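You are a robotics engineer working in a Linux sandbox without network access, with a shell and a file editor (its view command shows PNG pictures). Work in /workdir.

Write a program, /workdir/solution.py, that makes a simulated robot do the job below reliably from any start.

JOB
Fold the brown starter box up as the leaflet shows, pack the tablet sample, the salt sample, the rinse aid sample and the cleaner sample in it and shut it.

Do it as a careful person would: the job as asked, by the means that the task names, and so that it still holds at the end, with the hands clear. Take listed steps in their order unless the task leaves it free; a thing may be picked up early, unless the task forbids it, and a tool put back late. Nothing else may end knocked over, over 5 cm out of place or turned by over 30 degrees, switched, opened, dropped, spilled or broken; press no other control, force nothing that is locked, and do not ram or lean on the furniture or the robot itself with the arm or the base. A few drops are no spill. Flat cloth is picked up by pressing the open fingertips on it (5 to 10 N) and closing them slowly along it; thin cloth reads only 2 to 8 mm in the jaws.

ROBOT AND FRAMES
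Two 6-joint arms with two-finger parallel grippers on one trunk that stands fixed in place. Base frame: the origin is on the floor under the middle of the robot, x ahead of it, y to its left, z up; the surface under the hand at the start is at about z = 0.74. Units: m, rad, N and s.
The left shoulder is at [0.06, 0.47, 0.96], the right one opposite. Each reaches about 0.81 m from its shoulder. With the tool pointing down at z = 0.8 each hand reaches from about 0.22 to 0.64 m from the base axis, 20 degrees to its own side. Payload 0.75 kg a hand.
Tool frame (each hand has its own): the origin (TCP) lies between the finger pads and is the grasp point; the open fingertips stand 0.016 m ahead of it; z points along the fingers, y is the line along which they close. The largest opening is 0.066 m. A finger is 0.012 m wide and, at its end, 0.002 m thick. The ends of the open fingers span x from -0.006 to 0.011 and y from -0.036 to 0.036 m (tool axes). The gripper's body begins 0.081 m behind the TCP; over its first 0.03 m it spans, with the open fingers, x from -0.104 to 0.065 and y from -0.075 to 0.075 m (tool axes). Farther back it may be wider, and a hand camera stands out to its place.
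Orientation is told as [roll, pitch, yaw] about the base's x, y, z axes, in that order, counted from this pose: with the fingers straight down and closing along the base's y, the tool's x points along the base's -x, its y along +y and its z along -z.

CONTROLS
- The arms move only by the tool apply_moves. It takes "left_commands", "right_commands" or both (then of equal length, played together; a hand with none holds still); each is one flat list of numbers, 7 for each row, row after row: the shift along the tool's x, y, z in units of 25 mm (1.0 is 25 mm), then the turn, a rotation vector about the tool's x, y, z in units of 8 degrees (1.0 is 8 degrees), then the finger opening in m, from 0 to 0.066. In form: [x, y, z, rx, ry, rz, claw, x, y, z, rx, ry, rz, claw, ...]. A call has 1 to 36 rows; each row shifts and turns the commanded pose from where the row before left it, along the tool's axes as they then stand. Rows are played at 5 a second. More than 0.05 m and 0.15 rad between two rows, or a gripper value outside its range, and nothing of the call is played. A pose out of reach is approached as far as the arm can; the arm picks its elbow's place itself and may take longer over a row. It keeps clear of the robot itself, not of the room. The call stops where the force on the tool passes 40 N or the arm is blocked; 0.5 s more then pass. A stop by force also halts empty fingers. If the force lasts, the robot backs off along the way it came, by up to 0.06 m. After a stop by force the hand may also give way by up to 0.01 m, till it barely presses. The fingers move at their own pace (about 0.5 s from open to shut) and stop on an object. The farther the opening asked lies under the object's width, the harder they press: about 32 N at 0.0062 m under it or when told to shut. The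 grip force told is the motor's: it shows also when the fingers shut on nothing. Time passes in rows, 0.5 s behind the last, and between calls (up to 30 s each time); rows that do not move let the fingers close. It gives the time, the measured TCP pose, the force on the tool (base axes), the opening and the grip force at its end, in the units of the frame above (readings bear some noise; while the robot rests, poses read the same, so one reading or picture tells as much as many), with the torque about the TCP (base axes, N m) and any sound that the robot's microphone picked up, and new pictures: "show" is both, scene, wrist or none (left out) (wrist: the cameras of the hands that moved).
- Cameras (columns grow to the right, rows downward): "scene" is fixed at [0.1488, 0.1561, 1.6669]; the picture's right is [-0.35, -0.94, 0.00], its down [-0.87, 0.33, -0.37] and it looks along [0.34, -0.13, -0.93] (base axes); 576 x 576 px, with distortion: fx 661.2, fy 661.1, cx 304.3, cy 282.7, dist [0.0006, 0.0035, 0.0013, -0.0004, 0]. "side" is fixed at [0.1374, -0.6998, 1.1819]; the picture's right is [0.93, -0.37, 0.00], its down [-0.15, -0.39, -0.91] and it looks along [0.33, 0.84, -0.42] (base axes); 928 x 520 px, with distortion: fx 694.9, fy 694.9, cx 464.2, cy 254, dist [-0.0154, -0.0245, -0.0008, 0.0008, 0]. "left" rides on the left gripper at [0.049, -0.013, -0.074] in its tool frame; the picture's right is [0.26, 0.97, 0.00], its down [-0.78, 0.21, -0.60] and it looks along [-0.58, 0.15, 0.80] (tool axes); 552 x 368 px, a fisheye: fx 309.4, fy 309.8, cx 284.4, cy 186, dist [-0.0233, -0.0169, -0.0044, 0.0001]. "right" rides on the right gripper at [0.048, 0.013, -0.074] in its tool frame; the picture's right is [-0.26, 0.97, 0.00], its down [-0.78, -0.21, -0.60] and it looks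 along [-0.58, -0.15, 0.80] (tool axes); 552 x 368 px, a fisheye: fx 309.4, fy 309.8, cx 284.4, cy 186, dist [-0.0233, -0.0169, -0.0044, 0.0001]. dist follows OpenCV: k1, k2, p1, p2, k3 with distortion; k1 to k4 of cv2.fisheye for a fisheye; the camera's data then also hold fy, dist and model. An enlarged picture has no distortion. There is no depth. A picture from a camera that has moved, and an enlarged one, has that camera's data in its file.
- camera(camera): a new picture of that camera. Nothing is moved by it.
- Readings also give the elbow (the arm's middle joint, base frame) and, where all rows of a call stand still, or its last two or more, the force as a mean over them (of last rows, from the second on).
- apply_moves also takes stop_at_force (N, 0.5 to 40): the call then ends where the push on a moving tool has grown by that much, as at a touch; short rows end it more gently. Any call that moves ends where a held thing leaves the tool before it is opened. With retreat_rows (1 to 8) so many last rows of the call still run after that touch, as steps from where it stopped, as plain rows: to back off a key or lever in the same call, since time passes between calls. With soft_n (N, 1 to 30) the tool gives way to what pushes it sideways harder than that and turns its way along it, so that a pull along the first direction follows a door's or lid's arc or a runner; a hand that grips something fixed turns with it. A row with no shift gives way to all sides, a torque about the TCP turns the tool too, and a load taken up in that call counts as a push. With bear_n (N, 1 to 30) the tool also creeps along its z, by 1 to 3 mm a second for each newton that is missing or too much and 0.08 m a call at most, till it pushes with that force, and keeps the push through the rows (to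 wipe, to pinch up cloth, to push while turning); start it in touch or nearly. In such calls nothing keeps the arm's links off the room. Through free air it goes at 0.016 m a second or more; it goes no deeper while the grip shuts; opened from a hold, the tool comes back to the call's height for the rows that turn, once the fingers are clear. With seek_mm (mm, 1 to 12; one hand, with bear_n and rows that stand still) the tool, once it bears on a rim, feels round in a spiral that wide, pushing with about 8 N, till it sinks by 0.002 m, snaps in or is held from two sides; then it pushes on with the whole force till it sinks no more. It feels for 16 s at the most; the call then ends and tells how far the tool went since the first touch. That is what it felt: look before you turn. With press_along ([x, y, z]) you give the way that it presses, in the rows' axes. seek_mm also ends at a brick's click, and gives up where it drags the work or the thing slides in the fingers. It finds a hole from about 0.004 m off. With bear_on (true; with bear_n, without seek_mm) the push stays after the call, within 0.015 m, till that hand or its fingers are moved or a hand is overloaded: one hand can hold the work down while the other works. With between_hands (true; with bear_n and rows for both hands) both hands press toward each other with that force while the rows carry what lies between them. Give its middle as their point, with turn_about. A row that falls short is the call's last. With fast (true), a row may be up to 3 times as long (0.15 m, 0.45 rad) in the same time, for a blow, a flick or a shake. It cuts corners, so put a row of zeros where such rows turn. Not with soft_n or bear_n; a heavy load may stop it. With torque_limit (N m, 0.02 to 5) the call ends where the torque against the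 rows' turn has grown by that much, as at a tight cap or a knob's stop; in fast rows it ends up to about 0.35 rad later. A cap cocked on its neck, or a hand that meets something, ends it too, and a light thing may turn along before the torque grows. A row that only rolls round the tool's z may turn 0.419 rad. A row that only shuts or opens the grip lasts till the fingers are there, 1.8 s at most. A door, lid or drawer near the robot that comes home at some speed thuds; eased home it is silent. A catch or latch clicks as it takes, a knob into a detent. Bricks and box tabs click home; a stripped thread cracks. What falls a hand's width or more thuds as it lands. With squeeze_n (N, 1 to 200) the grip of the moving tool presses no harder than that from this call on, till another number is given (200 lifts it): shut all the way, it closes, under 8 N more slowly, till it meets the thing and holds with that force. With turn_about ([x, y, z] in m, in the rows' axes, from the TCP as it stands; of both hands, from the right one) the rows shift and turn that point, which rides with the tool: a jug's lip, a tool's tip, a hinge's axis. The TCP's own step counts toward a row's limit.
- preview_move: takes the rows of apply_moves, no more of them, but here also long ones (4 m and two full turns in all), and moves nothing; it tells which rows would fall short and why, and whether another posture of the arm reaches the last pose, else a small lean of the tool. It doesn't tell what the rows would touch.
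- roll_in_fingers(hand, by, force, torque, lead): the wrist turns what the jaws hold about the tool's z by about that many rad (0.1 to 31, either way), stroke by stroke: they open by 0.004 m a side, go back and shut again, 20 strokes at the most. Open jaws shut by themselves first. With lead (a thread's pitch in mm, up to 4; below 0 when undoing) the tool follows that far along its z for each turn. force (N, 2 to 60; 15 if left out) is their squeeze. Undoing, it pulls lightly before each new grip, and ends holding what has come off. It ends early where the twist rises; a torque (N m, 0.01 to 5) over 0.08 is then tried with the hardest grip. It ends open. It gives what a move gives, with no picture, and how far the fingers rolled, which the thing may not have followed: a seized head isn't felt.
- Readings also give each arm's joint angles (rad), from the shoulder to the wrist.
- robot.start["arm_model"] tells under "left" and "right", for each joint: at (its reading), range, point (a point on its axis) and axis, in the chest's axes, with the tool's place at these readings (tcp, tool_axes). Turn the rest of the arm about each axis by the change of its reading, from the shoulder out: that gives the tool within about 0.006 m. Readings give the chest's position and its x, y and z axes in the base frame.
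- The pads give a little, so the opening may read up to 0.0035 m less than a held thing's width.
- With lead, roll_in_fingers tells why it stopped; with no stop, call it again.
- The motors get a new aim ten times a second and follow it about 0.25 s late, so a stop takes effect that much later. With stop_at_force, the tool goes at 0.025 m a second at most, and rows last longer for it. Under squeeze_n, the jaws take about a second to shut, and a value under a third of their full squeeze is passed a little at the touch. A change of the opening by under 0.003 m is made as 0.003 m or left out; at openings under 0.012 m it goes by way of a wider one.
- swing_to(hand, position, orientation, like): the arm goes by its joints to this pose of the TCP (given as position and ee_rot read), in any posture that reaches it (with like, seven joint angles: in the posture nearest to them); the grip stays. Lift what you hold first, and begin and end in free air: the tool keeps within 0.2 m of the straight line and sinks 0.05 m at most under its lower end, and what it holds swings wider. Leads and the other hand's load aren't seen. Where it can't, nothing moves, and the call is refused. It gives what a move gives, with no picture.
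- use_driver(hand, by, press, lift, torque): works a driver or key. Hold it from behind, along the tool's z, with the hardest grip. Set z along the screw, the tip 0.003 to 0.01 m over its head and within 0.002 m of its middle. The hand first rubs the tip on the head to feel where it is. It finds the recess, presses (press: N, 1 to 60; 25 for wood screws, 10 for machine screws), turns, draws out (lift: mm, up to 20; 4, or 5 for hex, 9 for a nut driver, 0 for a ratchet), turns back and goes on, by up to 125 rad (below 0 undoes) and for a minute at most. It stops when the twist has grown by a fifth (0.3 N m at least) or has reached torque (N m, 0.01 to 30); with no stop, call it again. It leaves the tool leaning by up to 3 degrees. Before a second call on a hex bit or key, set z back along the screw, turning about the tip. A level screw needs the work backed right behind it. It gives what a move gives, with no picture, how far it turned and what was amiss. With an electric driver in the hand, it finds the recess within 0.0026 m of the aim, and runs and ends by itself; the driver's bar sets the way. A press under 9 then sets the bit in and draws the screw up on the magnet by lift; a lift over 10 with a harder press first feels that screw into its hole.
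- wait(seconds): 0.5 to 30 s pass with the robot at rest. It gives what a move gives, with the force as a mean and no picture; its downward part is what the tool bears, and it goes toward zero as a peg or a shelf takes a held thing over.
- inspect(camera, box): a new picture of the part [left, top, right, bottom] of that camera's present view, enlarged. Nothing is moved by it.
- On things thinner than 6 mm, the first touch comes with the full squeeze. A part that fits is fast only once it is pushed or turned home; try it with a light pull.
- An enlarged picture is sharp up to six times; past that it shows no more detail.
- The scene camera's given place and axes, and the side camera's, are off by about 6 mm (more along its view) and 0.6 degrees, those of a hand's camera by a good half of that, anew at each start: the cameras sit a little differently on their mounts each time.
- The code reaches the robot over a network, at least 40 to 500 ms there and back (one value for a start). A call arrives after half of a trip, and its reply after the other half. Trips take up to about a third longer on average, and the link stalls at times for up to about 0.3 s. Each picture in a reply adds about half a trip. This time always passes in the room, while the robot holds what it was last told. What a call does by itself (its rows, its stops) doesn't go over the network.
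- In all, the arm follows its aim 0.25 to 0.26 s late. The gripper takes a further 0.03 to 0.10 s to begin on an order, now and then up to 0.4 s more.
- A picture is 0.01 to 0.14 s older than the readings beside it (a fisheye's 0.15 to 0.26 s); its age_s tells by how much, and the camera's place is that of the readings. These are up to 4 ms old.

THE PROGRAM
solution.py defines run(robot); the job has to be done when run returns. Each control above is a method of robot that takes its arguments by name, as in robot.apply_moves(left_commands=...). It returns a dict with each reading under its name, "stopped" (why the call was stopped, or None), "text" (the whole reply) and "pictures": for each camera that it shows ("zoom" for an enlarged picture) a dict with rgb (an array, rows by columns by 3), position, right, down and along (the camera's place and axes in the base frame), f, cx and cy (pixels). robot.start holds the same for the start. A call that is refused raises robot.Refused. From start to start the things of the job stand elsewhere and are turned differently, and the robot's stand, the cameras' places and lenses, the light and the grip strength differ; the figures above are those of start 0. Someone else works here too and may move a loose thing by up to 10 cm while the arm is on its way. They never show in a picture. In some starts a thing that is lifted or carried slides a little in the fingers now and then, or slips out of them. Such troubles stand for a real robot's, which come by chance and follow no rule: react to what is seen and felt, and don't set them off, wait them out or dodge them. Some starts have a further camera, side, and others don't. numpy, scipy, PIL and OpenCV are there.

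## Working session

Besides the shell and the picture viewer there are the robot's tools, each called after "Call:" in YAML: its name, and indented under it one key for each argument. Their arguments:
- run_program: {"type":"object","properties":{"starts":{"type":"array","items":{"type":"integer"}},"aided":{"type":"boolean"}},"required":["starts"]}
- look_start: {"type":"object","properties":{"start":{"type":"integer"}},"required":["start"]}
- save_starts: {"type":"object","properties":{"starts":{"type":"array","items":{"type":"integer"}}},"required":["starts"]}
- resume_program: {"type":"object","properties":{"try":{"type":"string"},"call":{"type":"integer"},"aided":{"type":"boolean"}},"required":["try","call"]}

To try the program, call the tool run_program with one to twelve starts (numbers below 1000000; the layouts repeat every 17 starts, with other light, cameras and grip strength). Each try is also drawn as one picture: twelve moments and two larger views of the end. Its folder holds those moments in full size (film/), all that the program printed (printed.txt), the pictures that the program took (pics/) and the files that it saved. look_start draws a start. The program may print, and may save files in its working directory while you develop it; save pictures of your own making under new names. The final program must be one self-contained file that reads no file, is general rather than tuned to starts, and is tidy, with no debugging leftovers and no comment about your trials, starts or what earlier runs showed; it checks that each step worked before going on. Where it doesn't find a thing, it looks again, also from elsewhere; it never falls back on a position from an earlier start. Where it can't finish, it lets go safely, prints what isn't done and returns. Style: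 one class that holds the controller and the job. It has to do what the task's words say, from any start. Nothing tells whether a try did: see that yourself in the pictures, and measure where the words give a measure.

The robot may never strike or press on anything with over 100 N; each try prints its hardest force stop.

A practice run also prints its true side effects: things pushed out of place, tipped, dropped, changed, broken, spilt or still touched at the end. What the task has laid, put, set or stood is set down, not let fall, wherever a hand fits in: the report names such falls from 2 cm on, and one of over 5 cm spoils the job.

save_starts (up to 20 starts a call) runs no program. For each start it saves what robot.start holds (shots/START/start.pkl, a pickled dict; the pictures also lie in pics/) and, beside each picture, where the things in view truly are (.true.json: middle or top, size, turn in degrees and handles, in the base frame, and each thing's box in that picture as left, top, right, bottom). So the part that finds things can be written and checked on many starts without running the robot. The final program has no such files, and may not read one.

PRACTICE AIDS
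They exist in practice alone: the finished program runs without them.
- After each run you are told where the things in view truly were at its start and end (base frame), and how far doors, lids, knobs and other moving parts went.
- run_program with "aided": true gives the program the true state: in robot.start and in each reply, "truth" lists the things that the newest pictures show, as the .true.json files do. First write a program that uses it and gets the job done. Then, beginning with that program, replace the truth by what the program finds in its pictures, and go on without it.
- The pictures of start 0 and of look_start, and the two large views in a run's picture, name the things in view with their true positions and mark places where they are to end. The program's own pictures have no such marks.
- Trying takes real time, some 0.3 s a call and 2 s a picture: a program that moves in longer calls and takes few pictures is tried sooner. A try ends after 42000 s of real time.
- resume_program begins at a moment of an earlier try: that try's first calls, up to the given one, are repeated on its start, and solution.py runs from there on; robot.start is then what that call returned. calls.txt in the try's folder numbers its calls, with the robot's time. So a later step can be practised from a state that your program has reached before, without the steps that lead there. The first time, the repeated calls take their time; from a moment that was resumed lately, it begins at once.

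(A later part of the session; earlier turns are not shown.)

```bash
cd /workdir && ls && wc -l src/* && cat src/10_head* src/20_arm*
```

```text
dev
exp
pics
runs
shots
solution.py
src
start0
view
  175 src/10_head.py
  202 src/20_arm.py
  144 src/25_plan.py
  347 src/30_vision.py
   96 src/35_things.py
  402 src/40_fold.py
  140 src/50_pack.py
  164 src/60_job.py
 1670 total
"""Fold the starter box, pack the four samples and shut it."""
import re
from collections import Counter

import cv2
import numpy as np
from scipy.optimize import minimize
from scipy.spatial import ConvexHull, cKDTree
from scipy.spatial.transform import Rotation

MM = 0.001
DEG = np.pi / 180
TABLE = 0.74
HANDS = ("left", "right")
OTHER = {"left": "right", "right": "left"}
SIDE = {"left": 1, "right": -1}
OPEN = 0.066
UP = np.array([0.0, 0.0, 1.0])
FREE = np.zeros(3)
HOVER = 0.11

# Arm: link lengths, joint limits and the behaviour of the servos.
SHOULDER = {hand: np.array([0.06, 0.47 * SIDE[hand], 0.96]) for hand in HANDS}
UPPER_ARM = np.array([0.05955, 0.0, 0.3])
FOREARM = 0.3
WRIST = 0.1998
JOINT_LOW = np.array([-2.0, -1.2, 0.42, -1.9, 0.2, -2.9])
JOINT_HIGH = np.array([2.0, 1.17, 2.7, 1.9, 2.05, 2.9])
EASY_LOW = np.array([-110, -60, 42, -100, 22, -150]) * DEG
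EASY_HIGH = np.array([110, 60, 150, 100, 112, 150]) * DEG
TRUNK_FRONT, TRUNK_TOP = 0.172, 0.895
READ_SIGNS = {"left": np.array([-1, 1, 1, -1, 1, -1]), "right": np.ones(6)}
FRICTION_BAND = np.array([0.09, 0.78, 0.36, 0.14, 0.18, 0.14]) * DEG
SAG = np.array([0.0, 0.144, 0.13, 0.4, 0.4, 0.0]) * DEG
STIFFNESS = np.array([43.0, 250.0, 227.0, 10.4, 37.0, 10.4])
TOOL_DOWN = np.diag([-1.0, 1.0, -1.0])
FLANGE = np.array([[0.0, 0.0, 1.0], [0.0, 1.0, 0.0], [-1.0, 0.0, 0.0]])

# Hand, in tool axes (mm). A finger is given for the +y side of a shut hand.
FINGERTIP = np.array([2.6, 0.0, 16.5]) * MM
FINGER = np.array([
    [7.4, 0.5, 17.0], [-2.1, 0.5, 16.2], [7.4, 1.6, 17.0], [-2.1, 1.6, 16.2],
    [16.5, 5.0, -28], [15, 26, -28], [-19, 5, -28], [-19, 26, -28],
    [27, 6, -42], [27, 26, -42], [27, 7, -60], [27, 26, -60],
    [-33, 7, -64], [-33, 26, -64], [12, 7, -81], [12, 26, -81], [-26, 7, -81], [-26, 26, -81]]) * MM
FINGER_OUTLINE = [((7.4, 1.6, 17.0), (12.0, 16.6, -10.0)), ((7.4, 0.6, 17.0), (-2.1, 0.5, 16.2)),
                  ((-2.1, 0.5, 16.2), (-13.5, 3.5, -13.8))]
FINGER_FACES = ConvexHull(FINGER).equations
HAND_BLOCKS = np.array([((-30, -75, -109), (16, 75, -81)), ((-33, -40, -109), (30, 40, -100)),
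                        ((40, -27, -96), (66, 27, -70)), ((-104, -24, -158), (-52, 24, -104)),
                        ((-55, -22, -150), (22, 22, -105)), ((-42, -32, -215), (22, 32, -145))]) * MM

# The blank, lying flat (mm): x across, y from the front wall to the lid, z up from the card's middle.
CARD = 3.0
PANELS = {
    "base": (None, None, None, [(-91.5, -71.5), (91.5, -71.5), (91.5, 71.5), (-91.5, 71.5)], ""),
    "front": ("base", (0, -71.5), (-1, 0), [(-91.5, -116.5), (91.5, -116.5), (91.5, -71.5), (-91.5, -71.5)], "13"),
    "top": ("front", (0, -116.5), (-1, 0), [(-88.5, -123.5), (88.5, -123.5), (88.5, -116.5), (-88.5, -116.5)], "13"),
    "inner": ("top", (0, -123.5), (-1, 0),
              [(-88.5, -123.5), (-85.5, -165.5), (-68, -165.5), (-65, -168.5), (-35, -168.5), (-32, -165.5),
               (32, -165.5), (35, -168.5), (65, -168.5), (68, -165.5), (85.5, -165.5), (88.5, -123.5)], "013579a"),
    "back": ("base", (0, 71.5), (1, 0), [(-91.5, 71.5), (91.5, 71.5), (91.5, 116.5), (-91.5, 116.5)], "13"),
    "lid": ("back", (0, 116.5), (1, 0), [(-87, 116.5), (87, 116.5), (87, 249.5), (-87, 249.5)], ""),
    "flap": ("lid", (0, 249.5), (1, 0), [(-82, 249.5), (82, 249.5), (70, 286), (-70, 286)], "123"),
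}
for sign, mark in ((1, "+"), (-1, "-")):
    for name, parent, pivot, axis, corners, cuts in (
            ("side", "base", (91.5, 0), (0, -1), [(91.5, -68), (136.5, -68), (136.5, 68), (91.5, 68)], "1"),
            ("ear", "side" + mark, (115, -68), (-1, 0),
             [(94, -68), (94, -126), (124.5, -126), (134.7, -105.5), (134.7, -68)], "0123"),
            ("rear", "side" + mark, (115, 68), (1, 0),
             [(135, 68), (135, 100.5), (124.5, 121), (94.3, 121), (94.3, 68)], "0123"),
            ("wing", "lid", (87, 183), (0, -1),
             [(87, 243), (87, 124), (95, 125.5), (103, 130.5), (110, 138), (117, 148.5), (124.5, 164), (124.5, 229)],
             "1234567")):
        PANELS[name + mark] = (parent, (sign * pivot[0], pivot[1]), (axis[0], sign * axis[1]),
                               [(sign * x, y) for x, y in corners], cuts)
FOLDS = [name for name in PANELS if name != "base"]

# The samples, in packing order: size (mm), tint (log of red and of blue over green), and berth in the box (mm, degrees).
SAMPLES = {"rinse aid": ((64, 32, 18), (-0.52, 0.47), (-35, 35, 0)),
           "cleaner": ((56, 36, 18), (0.50, -0.90), (35, 34, 0)),
           "tablet": ((62, 40, 18), (0.26, 0.52), (-31, -21, 90)),
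           "salt": ((62, 40, 18), (-0.82, -0.04), (31, -21, 90))}
CORNERS = np.array([(x, y, z) for x in (-0.5, 0.5) for y in (-0.5, 0.5) for z in (0, 1)])

# Where each unknown sits in the vector that the pictures refine, and how well it is known beforehand.
SLOTS = {"left": slice(0, 12), "right": slice(12, 24), "scene": slice(24, 30), "box": slice(30, 33)}
SLOTS.update({name: slice(33 + i, 34 + i) for i, name in enumerate(FOLDS)})
ARM_SPREAD = np.r_[np.array([1.2, 1.2, 1.2, 3, 2.5, 3]) * DEG, [4 * MM] * 3, [0.4 * DEG] * 3]
SPREAD = np.r_[ARM_SPREAD, ARM_SPREAD, [8 * MM] * 3, [0.7 * DEG] * 3, 0.05, 0.05, 0.3, [0.5] * len(FOLDS)]


def turn(vector):
    angle = np.sqrt(vector[0] ** 2 + vector[1] ** 2 + vector[2] ** 2)
    if angle < 1e-12:
        return np.eye(3)
    x, y, z = np.asarray(vector) / angle
    cross = np.array([[0, -z, y], [z, 0, -x], [-y, x, 0]])
    return np.eye(3) + np.sin(angle) * cross + (1 - np.cos(angle)) * cross @ cross


def turn_vector(matrix):
    return Rotation.from_matrix(matrix).as_rotvec()


def about_x(angle):
    c, s = np.cos(angle), np.sin(angle)
    return np.array([[1, 0, 0], [0, c, -s], [0, s, c]])


def about_y(angle):
    c, s = np.cos(angle), np.sin(angle)
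    return np.array([[c, 0, s], [0, 1, 0], [-s, 0, c]])


def about_z(angle):
    c, s = np.cos(angle), np.sin(angle)
    return np.array([[c, -s, 0], [s, c, 0], [0, 0, 1]])


def unit(vector):
    vector = np.asarray(vector, float)
    return vector / (np.linalg.norm(vector, axis=-1, keepdims=True) + 1e-12)


def wrap(angle):
    return (angle + np.pi) % (2 * np.pi) - np.pi


def attitude(heading, tilt, roll=0.0):
    """Tool axes for fingers that lean by tilt toward heading and are rolled about themselves (degrees)."""
    return about_z(heading * DEG) @ about_y(-tilt * DEG) @ TOOL_DOWN @ about_z(roll * DEG)


def straddling(inward, tilt, lean, flip):
    """Tool axes for jaws that close across a crease. The fingers point inward by tilt and along it by lean."""
    z = inward * np.sin(tilt * DEG) - UP * np.cos(tilt * DEG)
    y = (inward * np.cos(tilt * DEG) + UP * np.sin(tilt * DEG)) * flip
    return np.stack([np.cross(y, z), y, z], 1) @ about_y(-lean * DEG)


class Setback(Exception):
    """A step did not come out as it should."""


class Unfinished(Exception):
    """A step could not be done, for all its tries."""


class StarterBoxJob:
    def __init__(self, robot):
        self.robot = robot
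        self.reply = robot.start
        self.scene_camera = robot.start["pictures"]["scene"]
        self.estimate = np.zeros(len(SPREAD))
        self.sent = {hand: self.read_pose(hand) for hand in HANDS}
        self.aim = {hand: self.read_joints(hand) for hand in HANDS}
        self.heading = {hand: np.zeros(6) for hand in HANDS}
        self.trim = {hand: np.zeros(6) for hand in HANDS}
        self.push = {hand: np.zeros(3) for hand in HANDS}
        self.width = {hand: OPEN for hand in HANDS}
        self.clicks = 0
        self.tries = Counter()
        self.doubtful = []
        self.samples = {}
        self.clutter = np.zeros((0, 3))
        self.mount = {}
        for hand in HANDS:
            place, axes = self.given_camera(robot.start["pictures"][hand])
            tcp, tool = self.read_pose(hand)
            self.mount[hand] = tool.T @ (place - tcp), tool.T @ axes
        self.edges = self.cut_edges()
        self.grids = self.panel_grids()

    # ------------------------------------------------------------------ arm model

    @staticmethod
    def chain(hand, q):
        """TCP, tool axes, elbow and wrist for six joint angles."""
        axes = about_z(q[0]) @ about_y(q[1])
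        elbow = SHOULDER[hand] + axes @ UPPER_ARM
        axes = axes @ about_y(q[2] - np.pi / 2)
        wrist = elbow + FOREARM * axes[:, 0]
        axes = axes @ about_x(q[3]) @ about_y(q[4]) @ about_x(q[5])
        return wrist + WRIST * axes[:, 0], axes @ FLANGE, elbow, wrist

    @staticmethod
    def solve(hand, tcp, tool):
        """Joint angles for a tool pose; the arm is stretched toward a pose that is out of reach."""
        reach = tcp - WRIST * tool[:, 2] - SHOULDER[hand]
        upper, lean = np.linalg.norm(UPPER_ARM), np.arctan2(UPPER_ARM[2], UPPER_ARM[0])
        span = min(np.linalg.norm(reach), upper + FOREARM - 1e-6)
        rise = np.arctan2(reach[2], np.hypot(reach[0], reach[1]))
        rise += np.arccos((upper ** 2 + span ** 2 - FOREARM ** 2) / (2 * upper * span))
        bend = np.arccos((upper ** 2 + FOREARM ** 2 - span ** 2) / (2 * upper * FOREARM))
        q = [np.arctan2(reach[1], reach[0]), lean - rise, 1.5 * np.pi - bend - lean]
        rest = (about_z(q[0]) @ about_y(q[1] + q[2] - np.pi / 2)).T @ tool @ FLANGE.T
        return np.array(q + [np.arctan2(rest[1, 0], -rest[2, 0]), np.arccos(np.clip(rest[0, 0], -1, 1)),
                             np.arctan2(rest[0, 1], rest[0, 2])])

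    def joint_axes(self, hand, q):
        """The direction of each joint's axis and a point on it."""
        _, tool, elbow, wrist = self.chain(hand, q)
        level = about_z(q[0])[:, 1]
        forearm = unit(wrist - elbow)
        directions = np.array([[0, 0, 1], level, level, forearm, turn(forearm * q[3]) @ level, tool[:, 2]])
        return directions, np.array([SHOULDER[hand], SHOULDER[hand], elbow, wrist, wrist, wrist])

    def tip_jacobian(self, hand, q):
        tcp, tool, _, _ = self.chain(hand, q)
        directions, points = self.joint_axes(hand, q)
        return np.cross(directions, tcp + tool @ FINGERTIP - points).T

    def weight_torque(self, hand, q):
        tcp, tool, elbow, wrist = self.chain(hand, q)
        directions, points = self.joint_axes(hand, q)
        torque = np.zeros(6)
        for mass, centre, joints in ((0.8, 0.75 * elbow + 0.25 * SHOULDER[hand], 2), (0.75, (elbow + wrist) / 2, 3),
                                     (0.1, wrist, 3), (0.75, tcp + tool @ [-0.01, 0, -0.11], 6)):
            torque[:joints] -= 9.81 * mass * np.cross(directions, centre - points)[:joints, 2]
        return torque

    def read_pose(self, hand):
        angles = self.reply[hand + "_ee_rot"]
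        return np.array(self.reply[hand + "_position"]), Rotation.from_euler("xyz", angles).as_matrix() @ TOOL_DOWN

    def read_joints(self, hand):
        return self.solve(hand, *self.read_pose(hand))

    def joints(self, hand):
        """The true joint angles: the readings with the calibrated offsets."""
        return self.read_joints(hand) + self.estimate[SLOTS[hand]][:6]

    def tip(self, hand, finger=0, q=None, width=None):
        """Where the middle of the fingertips is (finger 0), or the tip of the finger on the -y or +y side."""
        tcp, tool, _, _ = self.chain(hand, self.joints(hand) if q is None else q)
        width = self.reply[hand + "_width"] if width is None else width
        return tcp + tool @ (FINGERTIP + [0, finger * width / 2, 0])

    def posture(self, hand, point, tool, finger=0, width=0.0):
        """Joint angles that put a fingertip at a point."""
        return self.solve(hand, point - tool @ (FINGERTIP + [0, finger * width / 2, 0]), tool)

    @staticmethod
    def in_range(q):
        return bool(np.all(q > JOINT_LOW) and np.all(q < JOINT_HIGH))

    def hand_parts(self, width):
        """The hand as convex parts in tool axes: the two fingers first."""
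        parts = [(FINGER + [0, width / 2, 0]) * [1, side, 1] for side in (-1, 1)]
        for low, high in HAND_BLOCKS:
            parts.append(np.array(np.meshgrid(*zip(low, high))).reshape(3, -1).T)
        return parts

    def arm_parts(self, hand, q, width):
        tcp, tool, elbow, wrist = self.chain(hand, q)
        parts = [tcp + part @ tool.T for part in self.hand_parts(width)]
        corners = np.vstack([np.eye(3), -np.eye(3)]) * 0.042
        for a, b in ((wrist, elbow), (elbow, SHOULDER[hand])):
            parts.append(np.vstack([a + corners, b + corners]))
        return parts

    # ------------------------------------------------------------------ motion

    def command_pose(self, hand, q, push):
        """The pose to ask for, so that the soft joints end up at q and press with the force push."""
        step = q - self.aim[hand]
        self.heading[hand] = np.clip(self.heading[hand] + step / (0.04 * DEG), -1, 1)
        self.aim[hand], self.push[hand] = q, push
        lead = FRICTION_BAND * self.heading[hand] - SAG * self.weight_torque(hand, q) + self.trim[hand]
        lead += self.tip_jacobian(hand, q).T @ push / STIFFNESS
        return self.chain(hand, q - self.estimate[SLOTS[hand]][:6] + lead)[:2]

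    def play(self, tracks, carrying=False, **options):
        """Play rows of (joints, opening, push) for one hand or both."""
        count = max(len(track) for track in tracks.values())
        batch, sources = {hand: [] for hand in tracks}, []
        for index in range(count):
            goals = {}
            for hand, track in tracks.items():
                q, self.width[hand], push = track[min(index, len(track) - 1)]
                goals[hand] = self.command_pose(hand, q, push)
            pieces = 1 + int(max(max(np.linalg.norm(goal[0] - self.sent[hand][0]) / 0.048,
                                     np.linalg.norm(turn_vector(self.sent[hand][1].T @ goal[1])) / 0.145)
                                 for hand, goal in goals.items()))
            sources += [index] * pieces
            for hand, (place, axes) in goals.items():
                shift = (place - self.sent[hand][0]) / pieces
                swing = turn_vector(self.sent[hand][1].T @ axes) / pieces
                for piece in range(pieces):
                    before = self.sent[hand][1] @ turn(swing * piece)
                    batch[hand].append([*(before.T @ shift / 0.025), *(swing / (8 * DEG)), self.width[hand]])
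                self.sent[hand] = place, axes
        size = -(-len(sources) // -(-len(sources) // 36))
        for first in range(0, len(sources), size):
            commands = {hand + "_commands": [float(v) for row in rows[first:first + size] for v in row]
                        for hand, rows in batch.items()}
            self.reply = self.robot.apply_moves(**commands, **options)
            self.clicks += sum(line.count("click") for line in self.reply["text"].splitlines() if "heard" in line)
            stopped = self.reply["stopped"]
            if stopped:
                for hand in tracks:
                    self.start_afresh(hand)
                if carrying or "left the tool" not in stopped:
                    raise Setback(stopped.split(";")[0])
                # Card that leaves the jaws is no mishap: the rest of the rows follow.
                row = re.search(r"row (\d+)", stopped)
                if row:
                    index = sources[min(first + int(row.group(1)), len(sources) - 1)]
                    self.play({hand: track[min(index, len(track) - 1):] for hand, track in tracks.items()})
                return
            short = [hand for hand in tracks if f"{hand} hand out of reach" in self.reply["text"]]
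            for hand in short:
                self.start_afresh(hand)
            if short:
                return

    def start_afresh(self, hand):
        """After a stop, the robot holds the hand where it has got to."""
        q = self.read_joints(hand)
        self.sent[hand] = self.chain(hand, q - SAG * self.weight_torque(hand, q))[:2]
        self.aim[hand] = self.joints(hand)
        self.heading[hand], self.trim[hand], self.push[hand] = np.zeros(6), np.zeros(6), np.zeros(3)

    def swing(self, hand, q):
        """Go to a posture straight through joint space."""
        self.trim[hand] = np.zeros(6)
        place, axes = self.command_pose(hand, q, np.zeros(3))
        angles = Rotation.from_matrix(axes @ TOOL_DOWN).as_euler("xyz")
        self.reply = self.robot.swing_to(hand=hand, position=place.tolist(), orientation=angles.tolist(),
                                         like=np.insert(q * READ_SIGNS[hand], 2, 0.0).tolist())
        self.sent[hand] = place, axes
        if self.reply["stopped"]:
            self.start_afresh(hand)
            raise Setback(self.reply["stopped"].split(";")[0])

    def set_width(self, hand, width, **options):
        if width != self.width[hand]:
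            self.play({hand: [(self.aim[hand], width, self.push[hand])]}, **options)

    def line_track(self, hand, stops, step=0.01, finger=0, start=None):
        """Rows along which a fingertip runs straight from stop to stop: (point, tool axes, opening, push)."""
        q, width, push = start or (self.aim[hand], self.width[hand], self.push[hand])
        here, tool = self.tip(hand, finger, q, width), self.chain(hand, q)[1]
        track = []
        for point, axes, opening, force in stops:
            swing = turn_vector(tool.T @ axes)
            count = 1 + int(max(np.linalg.norm(point - here) / step, np.linalg.norm(swing) / min(0.13, 12 * step),
                                abs(opening - width) / (2 * step) if finger else 0))
            for share in np.linspace(0, 1, count + 1)[1:]:
                gap = width + (opening - width) * share if finger else opening
                q = self.posture(hand, here + (point - here) * share, tool @ turn(swing * share), finger, gap)
                track.append((q, gap, push + (np.asarray(force, float) - push) * share))
            here, tool, width, push = point, axes, opening, np.asarray(force, float)
        return track

    def glide(self, hand, point, tool=None, width=None, push=(0, 0, 0), step=0.01, finger=0, **options):
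        tool = self.chain(hand, self.aim[hand])[1] if tool is None else tool
        width = self.width[hand] if width is None else width
        track = self.line_track(hand, [(np.asarray(point, float), tool, width, push)], step, finger)
        self.play({hand: track}, **options)

    def settle(self, hand, tolerance=0.8 * MM, tries=3):
        """In free air, work off what the servos still miss of the aim."""
        for _ in range(tries):
            if np.linalg.norm(self.tip(hand) - self.tip(hand, q=self.aim[hand])) < tolerance:
                return
            miss = self.aim[hand] - self.joints(hand)
            moving = np.abs(miss) > np.array([0.04, 0.04, 0.05, 0.25, 0.1, 0.5]) * DEG
            turned = moving & (miss * self.heading[hand] <= 0)
            self.heading[hand] = np.where(moving, np.sign(miss), self.heading[hand])
            self.trim[hand] = self.trim[hand] + np.where(moving, np.where(turned, 0.5, 0.9) * miss, 0)
            self.play({hand: [(self.aim[hand], self.width[hand], self.push[hand])]})

    def parked(self, hand):
        return self.posture(hand, np.array([0.30, 0.43 * SIDE[hand], 0.95]), attitude(-20 * SIDE[hand], 5))
```

```bash
cd /workdir && cat src/25_plan*
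```

```text
    def trace(self, hand, stops, finger=0, step=0.005, most=5.0, extra=FREE):
        """Lead a fingertip from stop to stop against a load; what it lags is made up by a push of at most so many N."""
        for point, tool, width, push in stops:
            self.glide(hand, point, tool, width, push + extra, step, finger)
            slope = self.tip_jacobian(hand, self.aim[hand])
            lag = point - self.tip(hand, finger, width=width)
            extra = extra + 0.7 * np.linalg.solve(slope / STIFFNESS @ slope.T, lag)
            extra = extra * min(1.0, most / (np.linalg.norm(extra) + 1e-9))
        return extra

    def come_down(self, hand, stop, finger=0):
        """Swing to above a stop and lower the fingertip to it."""
        point, tool, width, _ = stop
        above = np.r_[point[:2], max(point[2] + 0.03, TABLE + HOVER)]
        self.set_width(hand, width)
        self.swing(hand, self.posture(hand, above, tool, finger, width))
        self.glide(hand, point, tool, finger=finger, step=0.012)

    def withdraw(self, hand, way=FREE):
        """Ease the push, then leave by a shift and upward, and park."""
        tool, width = self.chain(hand, self.aim[hand])[1], self.width[hand]
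        here = self.tip(hand, 0, self.aim[hand], width)
        clear = here + way + UP * 0.004
        above = np.r_[clear[:2], max(clear[2] + 0.03, TABLE + HOVER)]
        track = [(self.aim[hand], width, self.push[hand] * share) for share in (0.5, 0.0)]
        track += self.line_track(hand, [(clear, tool, width, FREE), (above, tool, width, FREE)], 0.012, start=track[-1])
        self.play({hand: track})
        self.park(hand)

    def park(self, hand):
        if np.abs(self.aim[hand] - self.parked(hand)).max() > 0.01:
            self.swing(hand, self.parked(hand))

    def back_off(self):
        """Let go of whatever the hands hold or press, and take them out of the way."""
        for hand in sorted(HANDS, key=lambda hand: np.linalg.norm(self.push[hand])) * 2:
            try:
                if self.tip(hand)[2] < TABLE + 0.19:
                    self.set_width(hand, min(self.reply[hand + "_width"] + 0.012, OPEN))
                    self.withdraw(hand, -self.chain(hand, self.aim[hand])[1][:, 2] * 0.03)
                self.park(hand)
            except (Setback, self.robot.Refused):
                self.start_afresh(hand)

    # ------------------------------------------------------------------ keeping clear

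    @staticmethod
    def panel_grids():
        """Points all over each panel."""
        grids = {}
        for name, (_, _, _, corners, _) in PANELS.items():
            corners = np.array(corners, np.float32)
            spans = [np.linspace(low, high, 2 + int((high - low) / 8)) for low, high in zip(corners.min(0), corners.max(0))]
            grids[name] = np.array([(x, y, 0) for x in spans[0] for y in spans[1]
                                    if cv2.pointPolygonTest(corners, (float(x), float(y)), True) > -0.5]) * MM
        return grids

    def card_points(self, skip=()):
        """Points on those panels that stand up from the table."""
        points = np.vstack([shift + self.grids[name] @ axes.T
                            for name, (shift, axes) in self.panel_frames().items() if name not in skip])
        return points[points[:, 2] > TABLE + 0.007]

    def arm_points(self, hand, poses):
        """Points all over an arm in some poses of (joints, opening)."""
        shares = np.array([0.0, 0.25, 0.5])[:, None, None, None]
        points = np.vstack([(part[:, None] * shares + part * (1 - shares)).reshape(-1, 3)
                            for q, width in poses for part in self.arm_parts(hand, q, width)[:-1]])
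        return np.unique(np.round(points / 0.008), axis=0) * 0.008

    def gap(self, hand, q, width, points):
        """About how far a hand is from the nearest of some points."""
        tcp, tool, _, _ = self.chain(hand, q)
        local = (points - tcp) @ tool
        local = local[np.linalg.norm(local + [0, 0, 0.1], axis=1) < 0.16]
        if not len(local):
            return 0.04
        local[:, 1] = np.abs(local[:, 1])
        fingers = ((local - [0, width / 2, 0]) @ FINGER_FACES[:, :3].T + FINGER_FACES[:, 3]).max(1).min()
        blocks = np.maximum(HAND_BLOCKS[:, 0] - local[:, None], local[:, None] - HAND_BLOCKS[:, 1]).max(2).min()
        return min(fingers, blocks)

    def crowding(self, hand, q, width, card, arm):
        """By how many mm a hand lacks room from the table, the trunk, points on the card and points on the other arm."""
        tcp, tool, _, _ = self.chain(hand, q)
        body = tcp + np.vstack([part[4:] if len(part) > 8 else part for part in self.hand_parts(width)]) @ tool.T
        lacks = [TABLE + 0.012 - body[:, 2].min(),
                 0.008 + np.minimum(TRUNK_FRONT - body[:, 0], TRUNK_TOP - body[:, 2]).max(),
                 0.006 - self.gap(hand, q, width, card), 0.022 - self.gap(hand, q, width, arm)]
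        return np.maximum(lacks, 0) / MM

    @staticmethod
    def strain(q):
        """By how many degrees joints come too near their ends."""
        excess = np.maximum(np.maximum(EASY_LOW - q, q - EASY_HIGH), 0).sum() / DEG
        return excess + excess ** 2 / 10

    def rate(self, hand, options, card=None, arm=None):
        """Of options (cost, finger, stops), the one that the arm reaches best and with room to spare, and its poses."""
        card, arm = (np.zeros((0, 3)) if points is None else points for points in (card, arm))
        rated = []
        for cost, finger, stops in options:
            keys = [stops[i] for i in np.unique(np.linspace(0, len(stops) - 1, 5).round().astype(int))]
            poses = [(self.posture(hand, point, tool, finger, width), width) for point, tool, width, _ in keys]
            cost += np.abs(np.diff([q for q, _ in poses], axis=0)).max(initial=0) // 2.6 * 100
            rated.append((cost + max(self.strain(q) for q, _ in poses), finger, stops, poses))
        best = (np.inf,)
        for cost, finger, stops, poses in sorted(rated, key=lambda entry: entry[0]):
            if cost >= best[0]:
                break
            lacks = np.max([self.crowding(hand, q, width, card, arm) for q, width in poses], 0)
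            if cost + 2 * lacks.sum() < best[0]:
                best = cost + 2 * lacks.sum(), finger, stops, poses, lacks
        self.note_choice(hand, *best)
        return best[:4]

    def choose(self, hand, options, card=None, arm=None):
        return self.rate(hand, options, card, arm)[1:]

    def note_choice(self, hand, cost, finger, stops, poses, lacks):
        pass

    def bearing(self, hand, point):
        """The heading from a shoulder to a point, in degrees."""
        return np.arctan2(*(point - SHOULDER[hand])[1::-1]) / DEG

    def hold_down(self, hand, spots, poses, force=13.0, widths=(OPEN, 0.035, 0.01)):
        """Press the card on the table with both open fingertips, clear of the other hand in the given poses."""
        options = []
        for cost, spot in spots:
            point = self.on_box(*spot, CARD)
            for veer in range(-90, 91, 15):
                for tilt in range(0, 46, 5):
                    tool = attitude(self.bearing(hand, point) + veer, tilt)
                    corner = UP * abs(tool[2] @ [4.8, 0, 0.4]) * MM
                    options += [(cost + abs(veer) / 30 + abs(tilt - 20) / 10 + (OPEN - width) * 60, 0,
                                 [(point + corner, tool, width, FREE)]) for width in widths]
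        _, stops, _ = self.choose(hand, options, self.obstacles(), self.arm_points(OTHER[hand], poses))
        point, tool, width, _ = stops[0]
        self.come_down(hand, (point + UP * 0.008, tool, width, FREE))
        self.settle(hand, 1.5 * MM)
        self.play({hand: [(self.posture(hand, point + UP * height, tool), width, -UP * force * share)
                          for height, share in ((0.004, 0), (0.001, 0), (0, 0.15), (0, 0.4), (0, 0.7), (0, 1))]})
```

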